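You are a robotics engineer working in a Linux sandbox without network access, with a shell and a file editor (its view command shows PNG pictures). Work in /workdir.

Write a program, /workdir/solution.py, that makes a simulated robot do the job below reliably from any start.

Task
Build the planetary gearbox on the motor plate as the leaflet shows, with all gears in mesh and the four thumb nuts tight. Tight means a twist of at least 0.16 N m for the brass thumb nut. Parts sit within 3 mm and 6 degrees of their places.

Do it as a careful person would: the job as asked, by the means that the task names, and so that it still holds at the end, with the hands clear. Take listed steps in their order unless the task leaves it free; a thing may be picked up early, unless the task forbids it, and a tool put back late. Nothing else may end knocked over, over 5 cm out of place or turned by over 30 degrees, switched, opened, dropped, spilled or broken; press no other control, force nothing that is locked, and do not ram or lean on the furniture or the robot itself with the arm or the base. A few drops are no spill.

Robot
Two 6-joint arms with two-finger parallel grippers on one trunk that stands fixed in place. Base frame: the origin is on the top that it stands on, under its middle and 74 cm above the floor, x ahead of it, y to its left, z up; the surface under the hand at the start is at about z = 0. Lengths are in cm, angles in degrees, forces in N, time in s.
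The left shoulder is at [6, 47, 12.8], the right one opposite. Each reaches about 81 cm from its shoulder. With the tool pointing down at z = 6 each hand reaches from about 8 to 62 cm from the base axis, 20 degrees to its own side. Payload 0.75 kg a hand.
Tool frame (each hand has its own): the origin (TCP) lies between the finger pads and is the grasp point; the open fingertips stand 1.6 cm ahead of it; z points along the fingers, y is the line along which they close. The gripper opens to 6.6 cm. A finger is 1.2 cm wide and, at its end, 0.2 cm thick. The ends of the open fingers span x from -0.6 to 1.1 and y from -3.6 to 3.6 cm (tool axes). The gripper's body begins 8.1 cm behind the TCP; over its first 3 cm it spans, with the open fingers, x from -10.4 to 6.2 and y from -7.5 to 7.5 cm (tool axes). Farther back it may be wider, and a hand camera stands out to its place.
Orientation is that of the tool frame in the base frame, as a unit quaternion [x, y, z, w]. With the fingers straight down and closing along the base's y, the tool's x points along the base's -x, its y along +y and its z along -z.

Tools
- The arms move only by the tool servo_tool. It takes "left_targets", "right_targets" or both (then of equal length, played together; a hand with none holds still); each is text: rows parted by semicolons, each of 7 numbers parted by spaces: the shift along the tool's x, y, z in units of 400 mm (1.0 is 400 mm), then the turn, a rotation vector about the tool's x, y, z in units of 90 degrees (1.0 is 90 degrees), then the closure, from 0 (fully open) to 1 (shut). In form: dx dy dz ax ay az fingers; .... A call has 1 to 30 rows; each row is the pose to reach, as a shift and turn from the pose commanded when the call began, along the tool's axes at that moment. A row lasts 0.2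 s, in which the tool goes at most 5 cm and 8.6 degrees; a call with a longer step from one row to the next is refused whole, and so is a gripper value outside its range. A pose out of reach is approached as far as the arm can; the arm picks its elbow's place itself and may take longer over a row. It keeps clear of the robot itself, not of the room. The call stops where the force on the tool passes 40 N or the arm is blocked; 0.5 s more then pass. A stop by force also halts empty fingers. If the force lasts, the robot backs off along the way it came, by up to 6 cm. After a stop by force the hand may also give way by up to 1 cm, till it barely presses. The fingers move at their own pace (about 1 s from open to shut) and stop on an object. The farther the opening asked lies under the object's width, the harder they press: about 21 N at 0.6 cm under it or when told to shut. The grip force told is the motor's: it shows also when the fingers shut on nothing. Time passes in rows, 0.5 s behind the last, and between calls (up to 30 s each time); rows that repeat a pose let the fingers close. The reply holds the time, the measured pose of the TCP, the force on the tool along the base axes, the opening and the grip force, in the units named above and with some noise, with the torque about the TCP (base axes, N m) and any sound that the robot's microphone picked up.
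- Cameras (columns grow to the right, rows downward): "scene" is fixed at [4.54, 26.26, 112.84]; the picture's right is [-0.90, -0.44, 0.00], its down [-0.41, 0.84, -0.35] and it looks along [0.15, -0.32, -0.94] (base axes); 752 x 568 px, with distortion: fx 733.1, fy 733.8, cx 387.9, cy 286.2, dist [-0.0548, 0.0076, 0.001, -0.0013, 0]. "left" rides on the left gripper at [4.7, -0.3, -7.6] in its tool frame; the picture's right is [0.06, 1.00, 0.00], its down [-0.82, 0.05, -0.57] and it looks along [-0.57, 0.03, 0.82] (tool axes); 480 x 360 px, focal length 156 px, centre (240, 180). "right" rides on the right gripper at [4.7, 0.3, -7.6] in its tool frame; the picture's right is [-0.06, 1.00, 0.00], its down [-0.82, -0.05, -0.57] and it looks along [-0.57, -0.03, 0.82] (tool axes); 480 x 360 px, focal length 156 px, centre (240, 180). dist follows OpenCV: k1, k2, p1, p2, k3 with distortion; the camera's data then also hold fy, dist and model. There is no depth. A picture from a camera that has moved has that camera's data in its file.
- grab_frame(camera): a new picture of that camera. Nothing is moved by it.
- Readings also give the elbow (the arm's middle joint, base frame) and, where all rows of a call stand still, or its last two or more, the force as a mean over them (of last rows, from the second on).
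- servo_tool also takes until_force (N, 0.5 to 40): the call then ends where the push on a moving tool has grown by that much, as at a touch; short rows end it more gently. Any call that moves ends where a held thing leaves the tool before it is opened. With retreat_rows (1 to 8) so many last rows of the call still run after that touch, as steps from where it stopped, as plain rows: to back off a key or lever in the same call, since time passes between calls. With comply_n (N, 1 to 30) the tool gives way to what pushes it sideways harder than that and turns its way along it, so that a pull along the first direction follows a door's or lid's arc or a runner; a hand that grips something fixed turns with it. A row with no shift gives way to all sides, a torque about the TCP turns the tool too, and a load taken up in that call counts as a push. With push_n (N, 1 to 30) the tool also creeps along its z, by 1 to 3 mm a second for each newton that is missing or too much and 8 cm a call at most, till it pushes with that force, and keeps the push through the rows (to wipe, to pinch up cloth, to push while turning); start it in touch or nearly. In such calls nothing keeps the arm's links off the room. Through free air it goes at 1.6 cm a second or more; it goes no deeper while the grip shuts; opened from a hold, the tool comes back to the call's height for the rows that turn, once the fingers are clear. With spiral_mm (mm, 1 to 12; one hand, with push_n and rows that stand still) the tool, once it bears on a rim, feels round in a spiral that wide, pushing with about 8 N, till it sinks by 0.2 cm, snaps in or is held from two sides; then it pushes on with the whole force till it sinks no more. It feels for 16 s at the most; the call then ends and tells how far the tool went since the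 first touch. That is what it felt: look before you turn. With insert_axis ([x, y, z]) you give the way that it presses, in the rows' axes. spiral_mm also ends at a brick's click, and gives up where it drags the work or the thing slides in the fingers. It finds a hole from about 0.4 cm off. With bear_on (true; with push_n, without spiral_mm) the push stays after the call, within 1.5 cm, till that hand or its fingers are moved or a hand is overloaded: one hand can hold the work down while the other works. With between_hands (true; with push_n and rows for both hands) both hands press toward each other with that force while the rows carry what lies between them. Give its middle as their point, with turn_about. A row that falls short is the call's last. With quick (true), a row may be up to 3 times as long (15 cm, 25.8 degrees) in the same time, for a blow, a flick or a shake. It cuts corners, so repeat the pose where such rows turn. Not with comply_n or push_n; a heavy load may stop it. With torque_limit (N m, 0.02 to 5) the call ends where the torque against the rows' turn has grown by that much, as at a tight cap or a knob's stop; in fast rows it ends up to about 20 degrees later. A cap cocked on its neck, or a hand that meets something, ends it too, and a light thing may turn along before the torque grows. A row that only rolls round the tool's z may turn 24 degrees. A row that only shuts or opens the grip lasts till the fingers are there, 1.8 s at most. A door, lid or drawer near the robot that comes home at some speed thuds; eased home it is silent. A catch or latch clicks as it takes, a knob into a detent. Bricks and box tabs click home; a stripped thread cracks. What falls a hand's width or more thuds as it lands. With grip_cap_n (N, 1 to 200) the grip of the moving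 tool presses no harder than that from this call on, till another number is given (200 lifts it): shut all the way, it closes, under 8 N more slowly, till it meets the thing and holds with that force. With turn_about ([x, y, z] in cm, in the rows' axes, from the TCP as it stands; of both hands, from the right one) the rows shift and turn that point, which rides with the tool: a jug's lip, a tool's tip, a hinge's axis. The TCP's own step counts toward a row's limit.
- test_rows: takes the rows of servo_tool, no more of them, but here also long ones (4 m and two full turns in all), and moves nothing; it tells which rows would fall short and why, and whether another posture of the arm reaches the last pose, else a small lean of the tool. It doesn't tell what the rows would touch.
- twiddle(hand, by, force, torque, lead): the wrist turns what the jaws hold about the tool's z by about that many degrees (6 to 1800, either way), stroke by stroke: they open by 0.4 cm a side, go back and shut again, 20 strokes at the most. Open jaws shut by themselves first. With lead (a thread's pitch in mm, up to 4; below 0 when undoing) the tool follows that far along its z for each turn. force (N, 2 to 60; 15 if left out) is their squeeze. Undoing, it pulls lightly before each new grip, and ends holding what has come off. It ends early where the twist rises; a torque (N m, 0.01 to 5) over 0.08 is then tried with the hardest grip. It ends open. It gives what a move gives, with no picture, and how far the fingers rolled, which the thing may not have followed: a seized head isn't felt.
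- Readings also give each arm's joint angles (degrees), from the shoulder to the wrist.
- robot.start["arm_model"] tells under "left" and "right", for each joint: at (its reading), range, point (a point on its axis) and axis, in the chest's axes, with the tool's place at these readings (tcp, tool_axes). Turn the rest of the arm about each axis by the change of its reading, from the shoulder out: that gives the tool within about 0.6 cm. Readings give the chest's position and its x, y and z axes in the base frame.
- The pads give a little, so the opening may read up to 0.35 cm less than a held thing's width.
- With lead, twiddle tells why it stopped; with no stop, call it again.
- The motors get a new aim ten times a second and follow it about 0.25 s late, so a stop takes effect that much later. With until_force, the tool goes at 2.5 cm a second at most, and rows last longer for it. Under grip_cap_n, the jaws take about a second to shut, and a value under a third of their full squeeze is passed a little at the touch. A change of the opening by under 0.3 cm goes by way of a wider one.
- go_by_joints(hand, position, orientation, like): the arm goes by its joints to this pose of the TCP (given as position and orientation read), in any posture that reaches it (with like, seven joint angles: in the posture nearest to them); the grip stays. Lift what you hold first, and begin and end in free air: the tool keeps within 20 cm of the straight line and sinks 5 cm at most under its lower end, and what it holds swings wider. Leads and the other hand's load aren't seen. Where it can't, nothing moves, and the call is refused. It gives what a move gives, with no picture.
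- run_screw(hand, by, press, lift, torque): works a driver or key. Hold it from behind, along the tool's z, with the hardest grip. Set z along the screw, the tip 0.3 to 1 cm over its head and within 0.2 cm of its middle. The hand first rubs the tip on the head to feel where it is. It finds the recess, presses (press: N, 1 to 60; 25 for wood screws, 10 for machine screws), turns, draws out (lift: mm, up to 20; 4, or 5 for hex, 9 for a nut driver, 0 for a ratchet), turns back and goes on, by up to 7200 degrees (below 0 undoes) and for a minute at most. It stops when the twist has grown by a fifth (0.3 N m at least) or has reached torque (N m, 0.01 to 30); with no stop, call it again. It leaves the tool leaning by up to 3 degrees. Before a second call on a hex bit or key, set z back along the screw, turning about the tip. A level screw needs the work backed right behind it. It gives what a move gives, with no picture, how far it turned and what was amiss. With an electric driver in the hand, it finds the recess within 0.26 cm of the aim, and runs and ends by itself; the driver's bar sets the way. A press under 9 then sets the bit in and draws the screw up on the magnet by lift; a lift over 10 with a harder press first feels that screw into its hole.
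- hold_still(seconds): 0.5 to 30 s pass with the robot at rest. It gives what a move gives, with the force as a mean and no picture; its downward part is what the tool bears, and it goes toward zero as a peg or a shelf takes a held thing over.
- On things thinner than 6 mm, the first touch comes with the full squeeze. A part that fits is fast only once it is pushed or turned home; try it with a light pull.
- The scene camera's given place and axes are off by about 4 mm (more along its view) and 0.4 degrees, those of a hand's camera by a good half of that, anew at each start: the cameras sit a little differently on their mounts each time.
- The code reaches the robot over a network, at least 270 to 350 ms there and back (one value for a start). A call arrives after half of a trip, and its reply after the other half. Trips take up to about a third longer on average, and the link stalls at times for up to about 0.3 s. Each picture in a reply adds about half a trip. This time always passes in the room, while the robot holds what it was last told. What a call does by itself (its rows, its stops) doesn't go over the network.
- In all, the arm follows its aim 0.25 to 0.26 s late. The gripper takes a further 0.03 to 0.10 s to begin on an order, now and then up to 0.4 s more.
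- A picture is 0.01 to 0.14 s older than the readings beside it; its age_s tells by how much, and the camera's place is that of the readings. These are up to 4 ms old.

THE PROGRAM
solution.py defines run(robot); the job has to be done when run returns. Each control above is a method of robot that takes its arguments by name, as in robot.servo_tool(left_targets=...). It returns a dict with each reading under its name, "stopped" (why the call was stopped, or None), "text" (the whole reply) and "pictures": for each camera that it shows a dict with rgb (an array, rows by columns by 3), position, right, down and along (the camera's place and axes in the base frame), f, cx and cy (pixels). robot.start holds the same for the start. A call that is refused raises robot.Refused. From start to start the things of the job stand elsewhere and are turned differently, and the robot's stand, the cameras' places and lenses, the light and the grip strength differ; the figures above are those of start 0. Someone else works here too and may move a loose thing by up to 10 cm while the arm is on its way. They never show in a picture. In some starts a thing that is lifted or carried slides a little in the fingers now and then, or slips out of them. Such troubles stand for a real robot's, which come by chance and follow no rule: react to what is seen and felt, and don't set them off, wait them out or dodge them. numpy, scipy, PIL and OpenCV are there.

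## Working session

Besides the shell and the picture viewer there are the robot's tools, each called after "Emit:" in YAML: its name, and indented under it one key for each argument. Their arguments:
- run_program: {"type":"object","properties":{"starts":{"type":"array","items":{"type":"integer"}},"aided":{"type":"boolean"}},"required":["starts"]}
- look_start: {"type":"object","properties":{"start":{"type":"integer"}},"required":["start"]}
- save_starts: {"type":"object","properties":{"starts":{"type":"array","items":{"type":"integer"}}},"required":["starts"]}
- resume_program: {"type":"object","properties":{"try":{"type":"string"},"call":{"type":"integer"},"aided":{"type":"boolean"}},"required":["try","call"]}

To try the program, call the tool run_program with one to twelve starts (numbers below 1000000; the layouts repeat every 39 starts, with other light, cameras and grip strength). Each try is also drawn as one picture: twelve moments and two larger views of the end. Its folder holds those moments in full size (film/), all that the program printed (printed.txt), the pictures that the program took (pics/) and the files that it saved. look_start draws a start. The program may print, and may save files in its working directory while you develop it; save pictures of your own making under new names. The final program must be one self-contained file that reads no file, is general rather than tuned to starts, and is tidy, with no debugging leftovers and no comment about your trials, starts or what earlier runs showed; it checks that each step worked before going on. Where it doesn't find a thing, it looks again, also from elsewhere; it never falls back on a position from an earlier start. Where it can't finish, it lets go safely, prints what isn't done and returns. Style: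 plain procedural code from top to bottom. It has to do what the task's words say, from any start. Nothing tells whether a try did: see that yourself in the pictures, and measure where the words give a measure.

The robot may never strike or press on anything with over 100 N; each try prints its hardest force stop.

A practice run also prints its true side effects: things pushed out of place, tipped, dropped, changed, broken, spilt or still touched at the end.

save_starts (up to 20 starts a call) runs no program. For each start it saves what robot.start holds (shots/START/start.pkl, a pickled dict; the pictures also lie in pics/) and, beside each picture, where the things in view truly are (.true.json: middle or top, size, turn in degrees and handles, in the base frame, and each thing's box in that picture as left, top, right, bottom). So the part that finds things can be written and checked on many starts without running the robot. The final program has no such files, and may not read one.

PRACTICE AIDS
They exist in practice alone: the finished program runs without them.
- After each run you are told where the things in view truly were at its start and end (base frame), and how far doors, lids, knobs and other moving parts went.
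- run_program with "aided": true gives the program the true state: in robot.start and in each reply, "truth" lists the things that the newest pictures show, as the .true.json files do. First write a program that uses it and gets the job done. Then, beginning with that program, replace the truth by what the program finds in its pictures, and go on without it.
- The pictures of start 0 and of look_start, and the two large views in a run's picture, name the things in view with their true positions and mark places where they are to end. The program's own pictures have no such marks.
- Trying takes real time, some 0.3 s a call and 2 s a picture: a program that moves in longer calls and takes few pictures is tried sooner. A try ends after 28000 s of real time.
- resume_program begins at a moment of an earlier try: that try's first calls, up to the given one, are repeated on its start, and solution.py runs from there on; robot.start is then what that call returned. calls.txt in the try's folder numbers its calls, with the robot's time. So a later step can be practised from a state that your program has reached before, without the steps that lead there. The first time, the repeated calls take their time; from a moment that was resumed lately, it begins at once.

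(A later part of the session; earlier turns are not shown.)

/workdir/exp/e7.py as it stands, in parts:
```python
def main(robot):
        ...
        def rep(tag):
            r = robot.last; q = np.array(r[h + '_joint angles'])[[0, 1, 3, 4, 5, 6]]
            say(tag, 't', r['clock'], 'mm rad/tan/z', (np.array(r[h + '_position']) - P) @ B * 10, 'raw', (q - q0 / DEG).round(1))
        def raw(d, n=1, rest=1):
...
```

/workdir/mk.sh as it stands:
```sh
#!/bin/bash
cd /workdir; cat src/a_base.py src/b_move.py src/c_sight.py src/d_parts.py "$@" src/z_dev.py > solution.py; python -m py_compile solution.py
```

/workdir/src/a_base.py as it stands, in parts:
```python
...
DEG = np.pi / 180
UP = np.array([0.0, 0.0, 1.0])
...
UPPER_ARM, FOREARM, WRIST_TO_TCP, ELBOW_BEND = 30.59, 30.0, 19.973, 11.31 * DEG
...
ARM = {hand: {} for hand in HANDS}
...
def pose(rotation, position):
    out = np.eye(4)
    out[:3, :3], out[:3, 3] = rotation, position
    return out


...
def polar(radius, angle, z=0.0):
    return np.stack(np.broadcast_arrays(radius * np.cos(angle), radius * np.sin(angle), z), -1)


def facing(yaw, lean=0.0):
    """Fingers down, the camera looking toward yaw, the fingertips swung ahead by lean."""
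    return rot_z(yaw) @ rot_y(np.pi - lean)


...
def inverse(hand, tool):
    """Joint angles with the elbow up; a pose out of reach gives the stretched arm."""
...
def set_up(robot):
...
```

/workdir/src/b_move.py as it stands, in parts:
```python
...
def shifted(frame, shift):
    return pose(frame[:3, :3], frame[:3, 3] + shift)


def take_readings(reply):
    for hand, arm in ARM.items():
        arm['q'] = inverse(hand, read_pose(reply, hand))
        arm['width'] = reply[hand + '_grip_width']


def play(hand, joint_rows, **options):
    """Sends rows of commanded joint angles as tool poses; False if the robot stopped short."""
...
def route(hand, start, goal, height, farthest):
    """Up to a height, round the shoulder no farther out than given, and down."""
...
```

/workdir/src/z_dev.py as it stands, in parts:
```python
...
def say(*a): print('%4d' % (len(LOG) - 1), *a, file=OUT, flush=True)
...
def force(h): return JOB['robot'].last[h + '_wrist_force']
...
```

```bash
cd /workdir; cat runs/012_start2/trace.txt | cut -c1-400 | sed 's/mm rad\/tan\/z//' 
```

```text
   4 zero t 7.9  [  1.67   0.52 -14.2 ] raw [ 0.2  2.5 -1.6 -0.5  1.  -0.1]
   5 zero t 9.2  [  1.58   0.47 -14.  ] raw [ 0.2  2.4 -1.6 -0.5  1.  -0.1]
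   6 zero t 10.4  [  1.51   0.19 -13.7 ] raw [ 0.2  2.4 -1.5 -0.5  1.  -0.1]
   7 zero t 11.6  [  1.42   0.14 -13.5 ] raw [ 0.2  2.4 -1.5 -0.5  1.  -0.1]
   8 zero t 12.9  [  1.34   0.09 -13.2 ] raw [ 0.2  2.3 -1.5 -0.5  1.  -0.1]
   9 tiny y t 14.2  [  1.3   -0.05 -13.2 ] raw [ 0.2  2.3 -1.4 -0.5  0.9 -0.1]
  10 tiny y t 15.4  [  1.22  -0.1  -12.9 ] raw [ 0.2  2.2 -1.4 -0.5  0.9 -0.1]
  11 tiny y t 16.6  [  1.22  -0.1  -12.7 ] raw [ 0.2  2.2 -1.4 -0.5  0.9 -0.1]
  12 tiny y t 17.9  [  1.48   0.05 -12.2 ] raw [ 0.2  2.2 -1.4 -0.5  0.9 -0.1]
  13 tiny y t 19.2  [  1.42   0.14 -11.9 ] raw [ 0.2  2.1 -1.4 -0.5  0.9 -0.1]
  14 tiny y t 20.4  [  1.42   0.14 -11.7 ] raw [ 0.2  2.1 -1.4 -0.5  0.9 -0.1]
  15 tiny y t 21.7  [  1.12   0.08 -11.3 ] raw [ 0.2  2.1 -1.4 -0.5  0.9 -0.1]
  16 tiny y t 22.9  [  1.12   0.08 -11.1 ] raw [ 0.2  2.  -1.4 -0.5  0.9 -0.1]
  17 tiny y t 24.1  [  1.2    0.13 -10.9 ] raw [ 0.2  2.  -1.4 -0.5  0.9 -0.1]
  18 tiny y t 25.4  [  1.2    0.13 -10.8 ] raw [ 0.2  2.  -1.3 -0.5  0.8 -0.1]
  19 tiny y t 26.7  [  1.19   0.35 -10.9 ] raw [ 0.2  2.  -1.3 -0.5  0.8 -0.1]
  20 tiny y t 27.9  [  1.14   0.44 -10.7 ] raw [ 0.2  1.9 -1.3 -0.5  0.8 -0.1]
  21 tiny y t 29.1  [  1.14   0.44 -10.6 ] raw [ 0.2  1.9 -1.3 -0.5  0.8 -0.1]
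  22 tiny y t 30.4  [  1.09   0.52 -10.4 ] raw [ 0.2  1.9 -1.2 -0.5  0.8 -0.1]
  23 tiny y t 31.7  [  1.19   0.93 -10.4 ] raw [ 0.2  1.9 -1.2 -0.5  0.7 -0. ]
  24 tiny y t 32.9  [  1.26   0.62 -10.3 ] raw [ 0.2  1.8 -1.2 -0.5  0.7 -0. ]
  25 tiny y t 34.1  [  1.12   0.66 -10.3 ] raw [ 0.3  1.8 -1.1 -0.5  0.7 -0. ]
  26 tiny y t 35.4  [  1.07   0.74 -10.2 ] raw [ 0.3  1.8 -1.1 -0.5  0.7 -0. ]
  27 tiny y t 36.6  [  1.11   0.88 -10.1 ] raw [ 0.3  1.8 -1.1 -0.5  0.7 -0. ]
  28 tiny y t 37.8  [ 1.21  1.29 -9.9 ] raw [ 0.3  1.7 -1.1 -0.5  0.7 -0. ]
  29 tiny y t 39.1  [ 1.16  1.38 -9.8 ] raw [ 0.3  1.7 -1.  -0.5  0.7 -0. ]
  30 tiny y t 40.4  [ 1.11  1.46 -9.7 ] raw [ 0.3  1.7 -1.  -0.4  0.7 -0. ]
  31 tiny y t 41.6  [ 1.06  1.55 -9.6 ] raw [ 0.3  1.7 -1.  -0.4  0.6 -0. ]
  32 tiny y t 42.8  [ 1.06  1.55 -9.5 ] raw [ 0.3  1.6 -1.  -0.4  0.6 -0. ]
  33 tiny y t 44.1  [ 0.88  2.26 -9.5 ] raw [ 0.4  1.6 -1.  -0.4  0.6  0.1]
  34 tiny -x t 45.3  [ 0.83  2.34 -9.4 ] raw [ 0.4  1.6 -1.  -0.4  0.6  0.1]
  35 tiny -x t 46.6  [ 0.83  2.34 -9.2 ] raw [ 0.4  1.6 -1.  -0.4  0.7  0.1]
  36 tiny -x t 47.8  [ 0.95  2.53 -8.7 ] raw [ 0.4  1.6 -1.  -0.4  0.7  0.1]
  37 tiny -x t 49.0  [ 1.04  2.58 -8.5 ] raw [ 0.4  1.6 -1.1 -0.4  0.7  0.1]
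  38 tiny -x t 50.3  [ 1.12  2.63 -8.3 ] raw [ 0.4  1.6 -1.1 -0.4  0.7  0.1]
  39 tiny -x t 51.6  [ 1.02  2.8  -8.2 ] raw [ 0.4  1.6 -1.1 -0.4  0.7  0.1]
  40 tiny -x t 52.8  [ 1.11  2.85 -7.9 ] raw [ 0.4  1.6 -1.2 -0.4  0.7  0.1]
  41 tiny -x t 54.0  [ 1.19  2.9  -7.7 ] raw [ 0.4  1.6 -1.2 -0.4  0.7  0.1]
  42 tiny -x t 55.3  [ 1.3   2.73 -7.5 ] raw [ 0.5  1.6 -1.3 -0.4  0.7  0.1]
  43 tiny -x t 56.5  [ 1.38  2.78 -7.3 ] raw [ 0.5  1.6 -1.3 -0.4  0.7  0.1]
  44 tiny -x t 57.7  [ 1.96  2.78 -3.9 ] raw [ 0.5  1.6 -1.9 -0.4  1.1  0.1]
  45 tiny -x t 59.0  [ 2.05  2.83 -3.8 ] raw [ 0.5  1.6 -2.  -0.4  1.1  0.1]
  46 tiny -x t 60.2  [ 2.14  2.88 -3.7 ] raw [ 0.5  1.6 -2.  -0.4  1.1  0.1]
  47 tiny -x t 61.4  [ 2.48  3.08 -3.7 ] raw [ 0.5  1.6 -2.1 -0.4  1.2  0.1]
  48 tiny -x t 62.7  [ 2.65  3.18 -3.6 ] raw [ 0.5  1.6 -2.2 -0.4  1.2  0.1]
  49 tiny -x t 63.9  [ 2.79  3.15 -3.5 ] raw [ 0.5  1.7 -2.2 -0.4  1.2  0.1]
  50 tiny -x t 65.2  [ 2.79  3.15 -3.5 ] raw [ 0.5  1.7 -2.3 -0.4  1.2  0.1]
  51 tiny -x t 66.4  [ 3.32  3.23 -1.2 ] raw [ 0.5  1.9 -3.1 -0.4  1.7  0.2]
  52 tiny -x t 67.7  [ 3.41  3.28 -1.1 ] raw [ 0.5  1.9 -3.1 -0.4  1.8  0.2]
  53 tiny -x t 68.9  [ 3.5   3.33 -1.2 ] raw [ 0.5  2.  -3.2 -0.4  1.7  0.2]
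  54 tiny -x t 70.1  [ 3.5   3.33 -1.4 ] raw [ 0.5  2.  -3.2 -0.4  1.7  0.2]
  55 tiny -x t 71.4  [ 3.58  3.38 -1.5 ] raw [ 0.5  2.  -3.2 -0.4  1.7  0.2]
  56 tiny -x t 72.6  [ 4.75  3.37 -1.4 ] raw [ 0.5  2.3 -3.8 -0.4  2.   0.2]
  57 tiny -x t 73.8  [ 4.83  3.42 -1.4 ] raw [ 0.5  2.4 -3.9 -0.4  2.   0.2]
  58 tiny -x t 75.1  [ 4.97  3.38 -1.4 ] raw [ 0.5  2.4 -3.9 -0.4  2.   0.2]
  59 ramp -y t 77.8  [ 5.14  3.48 -1.4 ] raw [ 0.5  2.4 -4.  -0.4  2.1  0.2]
  60 ramp -y t 80.4  [ 5.14  3.48 -1.5 ] raw [ 0.5  2.5 -4.  -0.4  2.1  0.2]
  61 ramp -y t 83.0  [ 5.19  3.4  -1.7 ] raw [ 0.5  2.5 -4.  -0.4  2.1  0.2]
  62 ramp -y t 85.6  [ 5.21  3.17 -2.  ] raw [ 0.5  2.5 -4.  -0.4  2.1  0.2]
  63 ramp -y t 88.2  [ 4.98  1.99 -2.3 ] raw [ 0.4  2.5 -4.  -0.4  2.1 -0. ]
  64 ramp -y t 90.9  [ 5.1   0.79 -2.3 ] raw [ 0.2  2.6 -4.  -0.4  2.1 -0.1]
  65 ramp -y t 93.6  [ 5.15  0.71 -2.5 ] raw [ 0.2  2.6 -4.1 -0.4  2.1 -0.1]
  66 ramp -y t 96.2  [ 5.41 -0.53 -2.6 ] raw [ 0.1  2.6 -4.1 -0.4  2.1 -0.3]
  67 ramp -y t 98.8  [ 5.16 -2.07 -2.8 ] raw [-0.1  2.6 -4.1 -0.4  2.1 -0.4]
  68 ramp -y t 101.5  [ 5.31 -2.33 -2.9 ] raw [-0.1  2.7 -4.2 -0.4  2.1 -0.4]
  69 ramp x t 104.1  [ 4.98 -2.76 -4.  ] raw [-0.1  2.7 -3.9 -0.4  2.  -0.5]
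  70 ramp x t 106.7  [ 4.12 -2.68 -7.  ] raw [-0.2  2.7 -3.3 -0.4  1.8 -0.5]
  71 ramp x t 109.4  [  3.25  -2.96 -10.1 ] raw [-0.2  2.6 -2.7 -0.4  1.4 -0.5]
  72 ramp x t 112.1  [  3.02  -2.98 -11.3 ] raw [-0.2  2.5 -2.3 -0.4  1.2 -0.5]
  73 ramp x t 114.7  [  2.49  -3.06 -12.2 ] raw [-0.2  2.5 -2.  -0.4  1.1 -0.5]
  74 ramp x t 117.3  [  1.69  -3.07 -14.  ] raw [-0.2  2.4 -1.4 -0.4  0.9 -0.5]
  75 ramp x t 120.0  [  0.81  -3.35 -14.5 ] raw [-0.2  2.1 -0.9 -0.4  0.6 -0.5]
  76 ramp x t 122.7  [  0.09  -3.31 -14.5 ] raw [-0.2  1.9 -0.5 -0.4  0.4 -0.5]
  77 ramp x t 125.3  [ -0.75  -3.46 -14.5 ] raw [-0.2  1.7 -0.1 -0.4  0.3 -0.5]
  78 ramp x t 128.0  [ -2.01  -3.5  -15.1 ] raw [-0.2  1.3  0.7 -0.4 -0.1 -0.5]
  79 ramp z t 130.6  [ -2.18  -3.6  -14.7 ] raw [-0.2  1.2  0.8 -0.4 -0.1 -0.5]
  80 ramp z t 133.2  [ -1.96  -3.58 -14.2 ] raw [-0.2  1.1  0.8 -0.4 -0.2 -0.5]
  81 ramp z t 135.9  [ -1.82  -3.62 -13.8 ] raw [-0.2  1.   0.9 -0.4 -0.3 -0.5]
  82 ramp z t 138.5  [ -2.18  -3.6  -15.8 ] raw [-0.2  1.   1.5 -0.4 -0.7 -0.5]
  83 ramp z t 141.1  [ -1.9   -3.67 -15.5 ] raw [-0.2  0.9  1.5 -0.4 -0.8 -0.5]
  84 ramp z t 143.8  [ -2.13  -3.68 -16.3 ] raw [-0.2  0.8  1.8 -0.4 -1.1 -0.5]
  85 ramp z t 146.5  [ -1.9   -3.67 -16.  ] raw [-0.3  0.7  1.9 -0.4 -1.2 -0.5]
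  86 ramp z t 149.1  [ -1.9   -3.67 -15.9 ] raw [-0.3  0.7  1.9 -0.4 -1.3 -0.5]
  87 ramp z t 151.8  [ -2.54  -3.58 -18.4 ] raw [-0.3  0.6  2.5 -0.4 -1.6 -0.5]
  88 ramp z t 154.4  [ -2.59  -4.07 -19.  ] raw [-0.3  0.6  2.8 -0.4 -1.8 -0.5]
  89 goj t 155.9  [-0.74 -1.71 42.3 ] raw [ -0.1   5.2 -17.7  -0.3  13.5  -0.3]
  89 clock: 155.9
left_position: [27.66, 46.99, 26.15]
left_orientation: [0.001, 1.0, -0.001, 0.009]
left_wrist_force: [0.4, -0.2, 0.7]
left_wrist_torque: [0.01, 0.04, 0.02]
left_grip_width: 6.6
left_grasp_force: 0.1
left_joint angles: [-0.1, -27.2, 0.0, 109.7, 0.1, 96.5, -0.3]
left_elbow: [-2.4, 47.0, 42.2]
right_position: [33.11, -1.15, 19.73]
right_orientation: [-0.498, 0.867, -0.007, -0.006]
right_wrist_force: [-2.7, -6.2, -2.1]
right_wrist_torque: [0.08, -0.1, -0.02]
right_grip_width: 6.6
right_grasp_force: 0.1
right_joint angles: [59.5, 44.0, 0.0, 27.6, -0.3, 109.4, -0.3]
right_elbow: [18.68, -25.3, 30.2]
chest position: [0.0, 0.01, 12.8]
chest axes: [[1.0, 0.0, 0.0], [0.0, 1.0, 0.0], [0.0, 0.0, 1.0]]
  90 down5 t 157.6  [ -1.16  -0.8  -21.5 ] raw [-0.1  2.1  0.5 -0.1 -0.1 -0.2]
  93 zero t 163.6  [-0.5   0.05 -2.4 ] raw [ 0.   0.4 -0.   0.1  0.   0.1]
  94 zero t 164.8  [-0.57  0.12 -2.4 ] raw [ 0.   0.4 -0.   0.1  0.   0.1]
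  95 zero t 166.0  [-0.79  0.18 -2.6 ] raw [ 0.   0.4 -0.   0.1  0.   0.1]
  96 zero t 167.3  [-0.93  0.17 -2.8 ] raw [ 0.   0.5  0.1  0.1 -0.1  0.1]
  97 zero t 168.5  [-1.14  0.09 -2.9 ] raw [ 0.   0.5  0.1  0.1 -0.1  0.1]
  98 tiny y t 169.8  [-1.28  0.09 -3.  ] raw [ 0.   0.5  0.1  0.1 -0.1  0.1]
  99 tiny y t 171.0  [-1.28  0.09 -3.2 ] raw [ 0.   0.5  0.1  0.1 -0.1  0.1]
 100 tiny y t 172.3  [-1.35  0.15 -3.3 ] raw [ 0.   0.5  0.1  0.1 -0.1  0.1]
 101 tiny y t 173.5  [-1.49  0.15 -3.4 ] raw [ 0.   0.5  0.2  0.1 -0.1  0.1]
 102 tiny y t 174.8  [-1.57  0.21 -3.4 ] raw [ 0.   0.5  0.2  0.1 -0.1  0.1]
 103 tiny y t 176.1  [-1.57  0.21 -3.6 ] raw [ 0.   0.5  0.2  0.1 -0.1  0.1]
 104 tiny y t 177.4  [-1.64  0.28 -3.7 ] raw [ 0.   0.5  0.2  0.1 -0.1  0.1]
 105 tiny y t 178.6  [-1.82  1.12 -3.6 ] raw [ 0.2  0.5  0.2  0.1 -0.1  0.2]
 106 tiny y t 180.0  [-1.89  1.19 -3.6 ] raw [ 0.2  0.5  0.2 -0.  -0.1  0.2]
 107 tiny y t 181.2  [-1.96  1.12 -3.6 ] raw [ 0.2  0.5  0.2 -0.  -0.1  0.2]
 108 tiny y t 182.5  [-2.03  1.19 -3.7 ] raw [ 0.2  0.5  0.2 -0.   0.   0.2]
 109 tiny y t 183.7  [-2.12  1.54 -3.7 ] raw [ 0.3  0.5  0.2 -0.   0.   0.3]
 110 tiny y t 185.0  [-2.12  1.54 -3.7 ] raw [ 0.3  0.6  0.2 -0.   0.   0.3]
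 111 tiny y t 186.2  [-2.12  1.54 -3.8 ] raw [ 0.3  0.6  0.2 -0.   0.   0.3]
 112 tiny y t 187.5  [-1.92  1.9  -4.  ] raw [ 0.3  0.6  0.2 -0.   0.   0.3]
 113 tiny y t 188.7  [-1.92  1.9  -4.  ] raw [ 0.4  0.6  0.2 -0.   0.   0.3]
 114 tiny y t 190.0  [-1.92  1.9  -4.  ] raw [ 0.4  0.6  0.2 -0.   0.   0.3]
 115 tiny y t 191.3  [-1.92  1.9  -4.  ] raw [ 0.4  0.6  0.2 -0.   0.   0.3]
 116 tiny y t 192.5  [-2.13  3.3  -4.2 ] raw [ 0.6  0.6  0.2 -0.   0.   0.5]
 117 tiny y t 193.8  [-2.13  3.3  -4.3 ] raw [ 0.6  0.6  0.2 -0.   0.   0.5]
 118 tiny y t 195.0  [-2.2   3.37 -4.3 ] raw [ 0.6  0.6  0.2 -0.   0.   0.6]
 119 tiny y t 196.3  [-2.2   3.37 -4.4 ] raw [ 0.6  0.6  0.2 -0.   0.   0.6]
 120 tiny y t 197.5  [-2.27  3.44 -4.4 ] raw [ 0.6  0.6  0.2 -0.   0.   0.6]
 121 tiny y t 198.8  [-2.27  3.44 -4.4 ] raw [ 0.6  0.6  0.2 -0.   0.   0.6]
 122 tiny y t 200.1  [-2.32  4.57 -4.3 ] raw [ 0.8  0.6  0.2 -0.   0.   0.8]
 123 tiny -x t 201.3  [-2.32  4.57 -4.3 ] raw [ 0.8  0.6  0.2 -0.   0.   0.8]
 124 tiny -x t 202.6  [-2.32  4.57 -4.3 ] raw [ 0.8  0.6  0.2 -0.   0.   0.8]
 125 tiny -x t 203.9  [-2.32  4.57 -4.3 ] raw [ 0.8  0.6  0.2 -0.   0.   0.8]
 126 tiny -x t 205.1  [-2.32  4.57 -4.3 ] raw [ 0.8  0.6  0.2 -0.   0.   0.8]
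 127 tiny -x t 206.4  [-2.26  4.64 -4.4 ] raw [ 0.8  0.6  0.2 -0.   0.   0.8]
 128 tiny -x t 207.7  [-2.26  4.64 -4.4 ] raw [ 0.8  0.6  0.2 -0.   0.   0.8]
 129 tiny -x t 208.9  [-2.26  4.64 -4.4 ] raw [ 0.8  0.6  0.2 -0.   0.   0.8]
 130 tiny -x t 210.2  [-2.11  4.65 -4.4 ] raw [ 0.9  0.6  0.2 -0.   0.   0.8]
 131 tiny -x t 211.4  [-1.97  4.66 -4.3 ] raw [ 0.9  0.6  0.2 -0.   0.   0.8]
 132 tiny -x t 212.6  [-1.83  4.66 -4.3 ] raw [ 0.9  0.7  0.2 -0.   0.   0.8]
 133 tiny -x t 213.9  [-1.76  4.74 -4.2 ] raw [ 0.9  0.7  0.1 -0.   0.   0.8]
 134 tiny -x t 215.2  [-1.77  4.88 -4.1 ] raw [ 0.9  0.7  0.1 -0.   0.   0.8]
 135 tiny -x t 216.4  [-1.63  4.88 -4.1 ] raw [ 0.9  0.7  0.1 -0.   0.   0.8]
 136 tiny -x t 217.7  [-1.49  4.89 -4.3 ] raw [ 0.9  0.8 -0.  -0.   0.   0.8]
 137 tiny -x t 218.9  [-1.35  4.9  -4.2 ] raw [ 0.9  0.8 -0.  -0.   0.   0.8]
 138 tiny -x t 220.1  [-1.21  4.9  -4.1 ] raw [ 0.9  0.8 -0.  -0.   0.   0.8]
 139 tiny -x t 221.3  [-1.    4.98 -4.2 ] raw [ 0.9  0.8 -0.1 -0.   0.   0.8]
 140 tiny -x t 222.6  [-0.93  5.06 -4.4 ] raw [ 0.9  0.9 -0.1 -0.   0.   0.8]
 141 tiny -x t 223.8  [-0.71  4.99 -4.3 ] raw [ 0.9  0.9 -0.1 -0.   0.   0.8]
 142 tiny -x t 225.1  [-0.5   5.07 -4.2 ] raw [ 0.9  0.9 -0.2 -0.   0.   0.8]
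 143 tiny -x t 226.3  [-0.36  5.08 -4.4 ] raw [ 0.9  1.  -0.2 -0.   0.   0.8]
 144 tiny -x t 227.6  [-0.    4.88 -4.3 ] raw [ 0.9  1.  -0.2 -0.   0.   0.8]
 145 tiny -x t 228.8  [ 0.14  4.89 -4.3 ] raw [ 0.9  1.  -0.3 -0.   0.   0.8]
 146 tiny -x t 230.0  [ 0.28  4.9  -4.5 ] raw [ 0.9  1.  -0.3 -0.   0.1  0.8]
 147 tiny -x t 231.3  [ 0.42  4.9  -4.4 ] raw [ 0.9  1.1 -0.3 -0.   0.1  0.8]
 148 ramp -y t 234.0  [ 0.93  4.71 -4.2 ] raw [ 0.9  1.1 -0.4 -0.   0.1  0.8]
 149 ramp -y t 236.6  [ 1.15  4.37 -4.4 ] raw [ 0.8  1.2 -0.5 -0.   0.1  0.7]
 150 ramp -y t 239.3  [ 1.39  3.88 -4.3 ] raw [ 0.7  1.2 -0.5 -0.   0.1  0.6]
 151 ramp -y t 241.9  [ 1.72  2.76 -4.2 ] raw [ 0.5  1.2 -0.6 -0.   0.1  0.5]
 152 ramp -y t 244.6  [ 1.9   1.92 -4.1 ] raw [ 0.3  1.2 -0.6 -0.   0.1  0.3]
 153 ramp -y t 247.2  [ 2.16  0.87 -4.  ] raw [ 0.2  1.3 -0.7 -0.   0.1  0.1]
 154 ramp -y t 249.9  [ 2.05  0.16 -4.  ] raw [ 0.   1.3 -0.7 -0.   0.1  0. ]
 155 ramp -y t 252.5  [ 2.23 -0.82 -4.  ] raw [-0.1  1.3 -0.7 -0.   0.2 -0.2]
 156 ramp -y t 255.1  [ 2.26 -1.53 -4.  ] raw [-0.2  1.3 -0.7 -0.   0.2 -0.3]
 157 ramp -y t 257.8  [ 2.33 -1.6  -3.9 ] raw [-0.2  1.3 -0.7 -0.   0.2 -0.3]
 158 ramp x t 260.4  [ 2.27 -1.81 -4.  ] raw [-0.3  1.3 -0.7 -0.   0.2 -0.4]
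 159 ramp x t 263.0  [ 2.07 -2.03 -4.2 ] raw [-0.3  1.3 -0.7 -0.   0.2 -0.4]
 160 ramp x t 265.7  [ 1.01 -2.15 -5.  ] raw [-0.3  1.3 -0.5 -0.   0.2 -0.4]
 161 ramp x t 268.4  [ 0.59 -2.17 -5.2 ] raw [-0.4  1.3 -0.4 -0.   0.2 -0.4]
 162 ramp x t 271.0  [ 0.03 -2.33 -5.4 ] raw [-0.4  1.3 -0.4 -0.   0.1 -0.5]
 163 ramp x t 273.6  [-1.97 -2.   -6.9 ] raw [-0.4  1.2 -0.  -0.   0.1 -0.5]
 164 ramp x t 276.3  [-2.32 -2.08 -6.9 ] raw [-0.4  1.2  0.1 -0.   0.1 -0.5]
 165 ramp x t 278.9  [-3.02 -2.26 -7.1 ] raw [-0.4  1.1  0.2 -0.   0.1 -0.5]
 166 ramp x t 281.6  [-4.13 -2.59 -7.7 ] raw [-0.4  1.   0.4 -0.   0.1 -0.5]
 167 ramp x t 284.2  [-4.92 -2.41 -7.8 ] raw [-0.4  0.9  0.6 -0.  -0.1 -0.5]
 168 ramp z t 286.9  [-5.2  -2.42 -7.8 ] raw [-0.4  0.8  0.7 -0.  -0.1 -0.5]
 169 ramp z t 289.6  [-5.06 -2.42 -8.  ] raw [-0.4  0.8  0.8 -0.  -0.3 -0.5]
 170 ramp z t 292.2  [-5.34 -2.43 -8.  ] raw [-0.4  0.7  0.9 -0.  -0.3 -0.5]
 171 ramp z t 294.8  [-5.06 -2.56 -8.2 ] raw [-0.4  0.7  1.  -0.  -0.6 -0.5]
 172 ramp z t 297.6  [-5.41 -2.5  -8.4 ] raw [-0.4  0.7  1.  -0.  -0.6 -0.5]
 173 ramp z t 300.2  [-5.13 -2.49 -8.6 ] raw [-0.4  0.7  1.1 -0.  -0.8 -0.5]
 174 ramp z t 302.9  [-4.7  -2.47 -8.9 ] raw [-0.4  0.7  1.2 -0.  -1.  -0.5]
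 175 ramp z t 305.5  [-4.99 -2.48 -9.4 ] raw [-0.4  0.7  1.3 -0.  -1.1 -0.5]
 176 ramp z t 308.2  [-4.42 -2.46 -9.8 ] raw [-0.4  0.7  1.4 -0.  -1.4 -0.5]
 177 ramp z t 310.8  [ -4.64  -2.26 -10.2 ] raw [-0.4  0.7  1.4 -0.  -1.5 -0.5]
 178 goj t 312.1  [-3.8  -0.59 38.3 ] raw [-0.1 -2.6 -4.9 -0.   9.4 -0.1]
 178 clock: 312.1
left_position: [27.66, 46.99, 26.15]
left_orientation: [0.001, 1.0, -0.001, 0.009]
left_wrist_force: [0.7, 0.0, 0.4]
left_wrist_torque: [-0.02, 0.0, 0.01]
left_grip_width: 6.6
left_grasp_force: 0.0
left_joint angles: [-0.1, -27.2, 0.0, 109.7, 0.1, 96.5, -0.2]
left_elbow: [-2.4, 47.0, 42.2]
right_position: [29.76, -25.3, 11.83]
right_orientation: [-0.362, 0.932, -0.006, -0.016]
right_wrist_force: [0.8, 0.1, -2.3]
right_wrist_torque: [0.02, -0.06, 0.0]
right_grip_width: 6.6
right_grasp_force: 0.1
right_joint angles: [42.4, -1.8, 0.0, 113.7, 0.0, 70.0, -0.1]
right_elbow: [9.7, -43.61, 43.0]
chest position: [0.0, 0.01, 12.8]
chest axes: [[1.0, 0.0, 0.0], [0.0, 1.0, 0.0], [0.0, 0.0, 1.0]]
 179 down5 t 313.7  [-0.95 -0.89 -0.8 ] raw [-0.1  0.2 -0.1 -0.   0.2 -0.1]
```

```bash
cd /workdir; cat > exp/e8.py <<'EOF'
def main(robot):
    set_up(robot); rng = np.random.default_rng(1)
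    for h, s in (('left', 1), ('right', -1)):
        T = shifted(ARM[h]['command'], UP * .5)
        take_readings(robot.go_by_joints(hand=h, position=list(T[:3, 3]), orientation=list(Rotation.from_matrix(T[:3, :3]).as_quat()))); ARM[h]['command'] = T
        play(h, [inverse(h, t) for t in route(h, T, pose(facing(0), [28, 47 * s, 26]), 26, 70)])
    for h, s in (('left', 1), ('right', -1)):
        for r in (20, 28, 36, 44, 50, 54):
            az = -s * 70 * DEG if r > 30 else 0
            T = pose(facing(az), ARM[h]['shoulder'] * [1, 1, 0] + polar(r, az, 16 if r > 30 else 20))
            play(h, [inverse(h, t) for t in route(h, ARM[h]['command'], T, 17, 70)] )
            q0 = inverse(h, T); last = q0
            for k in range(6):
                d = np.array([1, -1, 1, -1, 1, -1])[k] * np.array([1, 2.5, 2 * (1 if k < 2 else -1), 1, 1.5 * (1 if k < 4 else -1), 1]) * DEG
                c = q0 + d + [0, -2 * DEG, 0, 0, 0, 0]; n = (1, 1, 3, 3, 6, 6)[k]
                play(h, list(np.linspace(last, c, n + 1)[1:]) + [c]); last = c
                q = np.array(robot.last[h + '_joint angles'])[[0, 1, 3, 4, 5, 6]]
                say(h, r, n, np.sign(d), q - c / DEG, 'load %.2f %.2f' % (np.sin(c[1] + ELBOW_BEND), np.sin(c[1] + c[2])), force(h))
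        play(h, [inverse(h, t) for t in route(h, ARM[h]['command'], pose(facing(0), [28, 47 * s, 26]), 18, 70)])
EOF
./mk.sh exp/e8.py
```

```text
(no output)
```

Emit:
run_program:
  starts: [2,7]
  aided: true

```text
start 2: the program ran to its end; ended at 166 s after 92 calls; force stops 0; side effects: none; picture: runs/013_start2/film.png
truly, at the start (base frame, cm): sun gear middle [34.2, -29.5, 1.7], turned 80.0 degrees; planet bearing middle [27.5, -16.0, 0.6], turned -174.0 degrees; planet gear middle [10.2, 0.9, 1.2], turned 71.0 degrees; pin spacer middle [32.7, -20.0, 1.3], turned -85.0 degrees; planet bearing middle [21.1, 0.8, 0.6], turned 140.0 degrees; planet gear middle [47.2, -29.8, 1.2], turned -169.0 degrees; pin spacer middle [21.0, -28.7, 1.3], turned -6.0 degrees; planet bearing middle [12.1, -20.8, 0.6], turned 116.0 degrees; planet gear middle [12.2, -10.7, 1.2], turned 61.0 degrees; pin spacer middle [29.7, -35.8, 1.3], turned -178.0 degrees; planet bearing middle [49.1, 6.5, 0.6], turned -75.0 degrees; planet gear middle [42.5, -18.3, 1.2], turned 152.0 degrees; pin spacer middle [14.6, -24.8, 1.3], turned -14.0 degrees; ring gear middle [26.3, 22.9, 1.2], turned -89.0 degrees; cross brace middle [43.5, 16.7, 0.5], turned -178.0 degrees; brass thumb nut middle [59.1, 27.5, 0.9], turned -176.0 degrees
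truly, at the end (base frame, cm): sun gear middle [34.2, -29.5, 1.7], turned 80.0 degrees; planet bearing middle [27.5, -16.0, 0.6], turned -174.0 degrees; planet gear middle [10.2, 0.9, 1.2], turned 71.0 degrees; pin spacer middle [32.7, -20.0, 1.3], turned -85.0 degrees; planet bearing middle [21.1, 0.8, 0.6], turned 140.0 degrees; planet gear middle [47.2, -29.8, 1.2], turned -169.0 degrees; pin spacer middle [21.0, -28.7, 1.3], turned -6.0 degrees; planet bearing middle [12.1, -20.8, 0.6], turned 116.0 degrees; planet gear middle [12.2, -10.7, 1.2], turned 61.0 degrees; pin spacer middle [29.7, -35.8, 1.3], turned -178.0 degrees; planet bearing middle [49.1, 6.5, 0.6], turned -75.0 degrees; planet gear middle [42.5, -18.3, 1.2], turned 152.0 degrees; pin spacer middle [14.6, -24.8, 1.3], turned -14.0 degrees; ring gear middle [26.3, 22.9, 1.2], turned -89.0 degrees; cross brace middle [43.5, 16.7, 0.5], turned -178.0 degrees; brass thumb nut middle [59.1, 27.5, 0.9], turned -176.0 degrees

start 7: the program ran to its end; ended at 169 s after 92 calls; force stops 0; side effects: none; picture: runs/013_start7/film.png
truly, at the start (base frame, cm): sun gear middle [27.2, -14.1, 1.7], turned -97.0 degrees; planet bearing middle [43.0, -5.6, 0.6], turned -101.0 degrees; planet gear middle [46.8, 9.2, 1.2], turned -13.0 degrees; pin spacer middle [24.5, -19.1, 1.3], turned 10.0 degrees; planet bearing middle [28.7, 1.3, 0.6], turned 140.0 degrees; planet gear middle [53.5, -15.2, 1.2], turned -29.0 degrees; pin spacer middle [20.8, 3.8, 1.3], turned 177.0 degrees; planet bearing middle [47.4, -3.5, 0.6], turned -129.0 degrees; planet gear middle [40.2, -23.4, 1.2], turned -84.0 degrees; pin spacer middle [22.8, 9.3, 1.3], turned -142.0 degrees; planet bearing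 middle [16.5, 6.0, 0.6], turned -60.0 degrees; planet gear middle [11.8, -8.8, 1.2], turned 9.0 degrees; pin spacer middle [23.2, -1.5, 1.3], turned -40.0 degrees; ring gear middle [10.0, 20.6, 1.2], turned -137.0 degrees; cross brace middle [41.8, 34.2, 0.5], turned 14.0 degrees; brass thumb nut middle [58.1, 39.4, 0.9], turned -133.0 degrees
truly, at the end (base frame, cm): sun gear middle [27.2, -14.1, 1.7], turned -97.0 degrees; planet bearing middle [43.0, -5.6, 0.6], turned -101.0 degrees; planet gear middle [46.8, 9.2, 1.2], turned -13.0 degrees; pin spacer middle [24.5, -19.1, 1.3], turned 10.0 degrees; planet bearing middle [28.7, 1.3, 0.6], turned 140.0 degrees; planet gear middle [53.5, -15.2, 1.2], turned -29.0 degrees; pin spacer middle [20.8, 3.8, 1.3], turned 177.0 degrees; planet bearing middle [47.4, -3.5, 0.6], turned -129.0 degrees; planet gear middle [40.2, -23.4, 1.2], turned -84.0 degrees; pin spacer middle [22.8, 9.3, 1.3], turned -142.0 degrees; planet bearing middle [16.5, 6.0, 0.6], turned -60.0 degrees; planet gear middle [11.8, -8.8, 1.2], turned 9.0 degrees; pin spacer middle [23.2, -1.5, 1.3], turned -40.0 degrees; ring gear middle [10.0, 20.6, 1.2], turned -137.0 degrees; cross brace middle [41.8, 34.2, 0.5], turned 14.0 degrees; brass thumb nut middle [58.1, 39.4, 0.9], turned -133.0 degrees
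```

```bash
cd /workdir; paste <(cut -c1-100 runs/013_start2/trace.txt | sed -E 's/\[ ?-?1\. [^]]*\]//; s/\[-?[0-9.]+, .*//') <(cat runs/013_start7/trace.txt | sed -E 's/^[^]]*\]//; s/load.*//') | head -80
```

```text
   6 left 20 1  [-2.1   0.09 -0.04 -1.6   0.05 -2.2 ] load -0.32 0.99 	 [-1.9   0.19 -0.02 -1.8  -0.27 -2.1 ] 
   7 left 20 1  [2.1  0.69 0.56 1.8  0.65 2.1 ] load -0.40 1.00 	 [1.8  0.79 0.98 1.9  0.03 1.8 ] 
   8 left 20 3  [-1.8  -0.11  0.46 -2.   -0.15 -2.  ] load -0.32 1.00 [-1.6	 [-2.2  -0.01  0.78 -1.9  -0.37 -2.  ] 
   9 left 20 3  [ 1.7   0.49 -0.04  1.9   0.25  1.4 ] load -0.40 1.00 [1.4,	 [ 1.7   0.89 -0.32  1.8   0.33  1.9 ] 
  10 left 20 6  [-2.1  -0.01  0.96 -1.5   0.25 -2.2 ] load -0.32 1.00 [-2.8	 [-2.    0.09  0.98 -1.9  -0.07 -2.2 ] 
  11 left 20 6  [ 2.    0.79 -0.04  1.7  -0.25  2.1 ] load -0.40 1.00 [2.0,	 [ 1.9   0.69 -0.12  1.9  -0.17  2.  ] 
  13 left 28 1  [-2.1   0.5  -0.34 -1.8  -0.16 -2.1 ] load -0.05 0.99 	 [-1.8   0.31 -0.12 -1.8  -0.38 -1.8 ] 
  14 left 28 1  [1.9  1.1  0.76 1.8  0.34 1.8 ] load -0.14 1.00 	 [1.8  1.21 0.78 1.9  0.12 1.9 ] 
  15 left 28 3  [-2.    0.1   0.66 -1.9  -0.26 -2.1 ] load -0.05 1.00 [-1.9	 [-2.    0.01  0.58 -1.8   0.02 -2.1 ] 
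  16 left 28 3  [ 1.7   1.2  -0.24  2.    0.44  1.5 ] load -0.14 1.00 [2.2,	 [ 2.    1.01 -0.32  1.9   0.52  2.  ] 
  17 left 28 6  [-2.    0.3   0.76 -1.8   0.14 -2.1 ] load -0.05 1.00 [-2.8	 [-2.    0.01  0.98 -1.8   0.02 -2.2 ] 
  18 left 28 6  [ 1.8   0.8   0.06  1.8  -0.36  1.7 ] load -0.14 1.00 [2.0,	 [ 1.8   1.01  0.08  1.9  -0.38  1.7 ] 
  20 left 36 1  [138.     0.16   0.1   -1.8   -0.37  -2.1 ] load 0.23 0.96 [-0.3,	 [138.1   -0.13   0.52  -1.9   -0.19  -2.1 ] 
  21 left 36 1  [142.     1.46   0.7    2.     0.33   1.9 ] load 0.14 0.99 	 [142.1    1.07   1.22   1.9    0.41   2.2 ] 
  22 left 36 3  [138.     0.36   0.6   -1.9   -0.17  -2.1 ] load 0.23 0.98 	 [138.2    0.07   0.92  -1.9   -0.29  -1.9 ] 
  23 left 36 3  [141.9    1.46  -0.2    1.8    0.33   1.9 ] load 0.14 0.98 	 [142.1    1.67  -0.48   1.6    0.51   2.2 ] 
  24 left 36 6  [138.1    0.16   0.9   -1.8    0.03  -1.9 ] load 0.23 0.98 	 [138.     0.37   0.72  -1.7   -0.09  -2.3 ] 
  25 left 36 6  [141.8    1.46  -0.1    1.9   -0.27   1.5 ] load 0.14 0.98 	 [141.9    1.47  -0.18   1.9   -0.09   1.8 ] 
  27 left 44 1  [138.     0.34  -0.09  -1.8   -0.24  -2.1 ] load 0.47 0.98 	 [137.9    0.34  -0.08  -1.7   -0.06  -1.9 ] 
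  28 left 44 1  [141.9    1.84   0.81   1.9    0.46   1.7 ] load 0.40 1.00 	 [141.8    1.84   0.82   1.9    0.34   1.5 ] 
  29 left 44 3  [138.     0.44   0.71  -1.6   -0.24  -2.1 ] load 0.47 0.99 	 [138.     0.14   0.62  -1.8   -0.36  -2.2 ] 
  30 left 44 3  [141.9    1.74  -0.19   1.8    0.26   1.7 ] load 0.40 1.00 	 [141.9    1.74   0.12   1.8    0.04   1.8 ] 
  31 left 44 6  [138.1    0.64   0.51  -1.8    0.26  -2.1 ] load 0.47 0.99 	 [138.1    0.44   0.62  -1.6    0.14  -2.1 ] 
  32 left 44 6  [142.     1.84  -0.09   1.6   -0.14   2.1 ] load 0.40 1.00 	 [142.     1.64   0.12   1.8   -0.36   1.7 ] 
  34 left 50 1  [138.     0.28   0.27  -1.7   -0.55  -1.9 ] load 0.66 1.00 	 [138.1    0.58  -0.31  -1.8    0.13  -2.  ] 
  35 left 50 1  [141.9    1.98   0.87   2.     0.25   1.6 ] load 0.59 0.99 	 [142.     2.08   0.49   2.     0.33   2.  ] 
  36 left 50 3  [138.1    0.38   0.57  -1.8   -0.25  -2.  ] load 0.66 1.00 	 [138.2    0.78   0.39  -1.9   -0.07  -1.9 ] 
  37 left 50 3  [142.1    2.18  -0.23   1.7    0.25   2.  ] load 0.59 1.00 	 [141.9    2.18  -0.31   2.     0.23   1.7 ] 
  38 left 50 6  [138.     0.28   1.07  -1.5    0.05  -2.1 ] load 0.66 1.00 	 [138.     0.38   0.89  -1.7    0.03  -2.2 ] 
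  39 left 50 6  [141.7    2.08  -0.13   2.1    0.15   1.9 ] load 0.59 1.00 	 [141.9    1.68   0.59   1.8   -0.47   1.9 ] 
  41 left 54 1  [137.9    0.51   0.07  -1.7   -0.28  -2.2 ] load 0.80 0.99 [-0.2,	 [138.2   0.2   1.3  -1.9  -0.7  -1.8] 
  42 left 54 1  [142.1    2.71  -0.43   1.7    0.72   1.8 ] load 0.75 0.96 	 [141.9   1.4   1.8   1.9  -0.5   1.6] 
  43 left 54 3  [138.     0.91  -0.13  -1.9    0.22  -2.1 ] load 0.80 0.98 	 [138.    0.4   0.8  -1.8  -0.3  -1.9] 
  44 left 54 3  [141.9    2.41  -0.43   1.9    0.52   1.7 ] load 0.75 0.98 	 [141.9   2.5  -0.5   2.    0.5   2. ] 
  45 left 54 6  [138.     0.61   0.57  -1.5    0.12  -1.8 ] load 0.80 0.98 	 [138.1  -0.    1.4  -1.8  -0.4  -1.8] 
  46 left 54 6  [141.9    2.21  -0.03   1.8   -0.18   1.7 ] load 0.75 0.98 	 [141.9   1.7   0.7   1.9  -0.4   1.9] 
  50 right 20 1  [ 0.    0.19 -0.44 -0.1   0.25 -0.2 ] load -0.32 0.99 	 [-0.1   0.59 -0.22 -0.1  -0.07 -0.2 ] 
  51 right 20 1  [ 0.1   0.69  0.56  0.2   0.45 -0.2 ] load -0.40 1.00 [0.4	 [ 0.    0.59  0.78  0.2   0.43 -0.1 ] 
  52 right 20 3  [-0.1  -0.11  0.56 -0.2  -0.15 -0.1 ] load -0.32 1.00 [-1.	 [-0.5   0.09  0.78 -0.1  -0.27 -0.5 ] 
  53 right 20 3  [ 0.5   0.79 -0.14 -0.1   0.35  0.4 ] load -0.40 1.00 [1.9	 [ 0.2   0.79 -0.12  0.    0.43  0.2 ] 
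  54 right 20 6  [-0.2   0.19  0.76 -0.2  -0.05 -0.2 ] load -0.32 1.00 [-2.	 [-0.1   0.09  0.78 -0.3   0.03  0.  ] 
  55 right 20 6  [ 0.4   0.69 -0.04  0.   -0.05  0.3 ] load -0.40 1.00 [2.3	 [ 0.3   0.59  0.08  0.1  -0.27  0.2 ] 
  57 right 28 1  [ 0.1   0.4  -0.24 -0.4  -0.06 -0.2 ] load -0.05 0.99 	 [-0.1   0.11  0.38 -0.4  -0.48 -0.2 ] 
  58 right 28 1  [ 0.2   1.1   0.56  0.    0.24 -0.1 ] load -0.14 1.00 [0.3	 [0.2  1.11 0.68 0.2  0.22 0.1 ] 
  59 right 28 3  [-0.3   0.1   0.56 -0.1  -0.16 -0.2 ] load -0.05 1.00 [-1.	 [-0.1   0.01  0.58 -0.2  -0.38 -0.2 ] 
  60 right 28 3  [ 0.3   1.3  -0.24 -0.1   0.44  0.4 ] load -0.14 1.00 [3.0	 [0.   1.01 0.08 0.2  0.42 0.  ] 
  61 right 28 6  [ 0.    0.2   0.76 -0.3  -0.06  0.  ] load -0.05 1.00 [-3.	 [-0.4   0.21  0.68 -0.1   0.22 -0.4 ] 
  62 right 28 6  [ 0.1   1.1  -0.04  0.2  -0.26  0.1 ] load -0.14 1.00 [3.7	 [ 0.    1.11 -0.22  0.1   0.02  0.  ] 
  64 right 36 1  [ 0.    0.36 -0.3  -0.2  -0.07 -0.2 ] load 0.23 0.96 	 [-0.1   0.27  0.12  0.   -0.19 -0.4 ] 
  65 right 36 1  [0.1  1.56 0.8  0.   0.43 0.1 ] load 0.14 0.99 	 [0.3  1.27 1.12 0.2  0.21 0.3 ] 
  66 right 36 3  [-0.3   0.46  0.5   0.   -0.07 -0.5 ] load 0.23 0.98 [-0.3	 [-0.1   0.27  0.62 -0.3  -0.29 -0.2 ] 
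  67 right 36 3  [ 0.3   1.56 -0.3  -0.1   0.53  0.4 ] load 0.14 0.98 [1.2,	 [0.2  1.47 0.02 0.1  0.31 0.3 ] 
  68 right 36 6  [-0.2   0.16  0.9  -0.1  -0.07 -0.4 ] load 0.23 0.98 [0.0,	 [-0.2   0.37  0.72 -0.1   0.11 -0.4 ] 
  69 right 36 6  [ 0.1   1.66 -0.3   0.1   0.03  0.2 ] load 0.14 0.98 [0.3,	 [ 0.2   1.27  0.02  0.1  -0.29  0.2 ] 
  71 right 44 1  [-0.2   0.24  0.21 -0.1  -0.24 -0.3 ] load 0.47 0.98 	 [ 0.    0.44  0.02 -0.3  -0.26 -0.3 ] 
  72 right 44 1  [ 0.    1.54  0.91  0.1   0.36 -0.  ] load 0.40 1.00 [-0.1	 [0.2  1.54 1.02 0.1  0.24 0.1 ] 
  73 right 44 3  [-0.2   0.44  0.61  0.   -0.14 -0.3 ] load 0.47 0.99 [-1.0	 [-0.2   0.34  0.72  0.   -0.36 -0.4 ] 
  74 right 44 3  [ 0.2   1.94 -0.29 -0.1   0.46  0.2 ] load 0.40 1.00 [2.2,	 [ 0.    1.94 -0.18  0.1   0.34 -0.2 ] 
  75 right 44 6  [-0.1   0.34  0.71 -0.2  -0.04 -0.2 ] load 0.47 0.99 [-1.5	 [-0.2   0.34  0.82 -0.3  -0.06 -0.1 ] 
  76 right 44 6  [ 0.1   1.64  0.21  0.2  -0.54  0.1 ] load 0.40 1.00 [1.0,	 [ 0.    1.74  0.12  0.3  -0.26  0.2 ] 
  78 right 50 1  [-0.2   0.38  0.07 -0.1  -0.35 -0.3 ] load 0.66 1.00 	 [-0.1   0.68  0.09 -0.2   0.03 -0.2 ] 
  79 right 50 1  [0.   2.08 0.57 0.1  0.45 0.1 ] load 0.59 0.99 	 [0.1  2.28 0.39 0.2  0.43 0.2 ] 
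  80 right 50 3  [-0.1   0.28  0.47 -0.1  -0.35 -0.3 ] load 0.66 1.00 [-1.0	 [ 0.    0.68  0.39 -0.1  -0.27 -0.  ] 
  81 right 50 3  [ 0.    2.28 -0.33  0.3   0.45  0.1 ] load 0.59 1.00 [2.3,	 [0.2  2.08 0.09 0.2  0.23 0.4 ] 
  82 right 50 6  [ 0.    0.48  0.77 -0.4   0.15  0.1 ] load 0.66 1.00 [-1.6	 [-0.1   0.48  0.89 -0.4  -0.07 -0.  ] 
  83 right 50 6  [ 0.1   1.98  0.07  0.3  -0.25  0.  ] load 0.59 1.00 [1.9,	 [ 0.2   2.18 -0.41  0.2   0.13  0.2 ] 
  85 right 54 1  [ 0.    0.51  0.57 -0.1  -0.18 -0.2 ] load 0.80 0.99 	 [ 0.   0.1  0.6 -0.4 -0.4 -0.1] 
  86 right 54 1  [ 0.1   2.31  0.57 -0.1   0.22  0.  ] load 0.75 0.96 [2.2,	 [0.1 1.9 0.8 0.4 0.3 0.2] 
  87 right 54 3  [-0.1   0.21  0.77 -0.2  -0.58  0.  ] load 0.80 0.98 [-0.9	 [ 0.1  0.1  0.8 -0.1 -0.3  0.1] 
  88 right 54 3  [ 0.    2.81 -0.83  0.2   0.72  0.  ] load 0.75 0.98 [2.4,	 [0.3 2.1 0.3 0.  0.2 0.3] 
  89 right 54 6  [ 0.    0.61  0.47 -0.2   0.12 -0.1 ] load 0.80 0.98 [-1.9	 [ 0.1  0.2  1.2 -0.5 -0.1  0.1] 
  90 right 54 6  [ 0.1   2.11  0.27  0.1  -0.28 -0.1 ] load 0.75 0.98 [3.6,	 [ 0.1  2.1  0.3  0.1 -0.4  0.2] 
```

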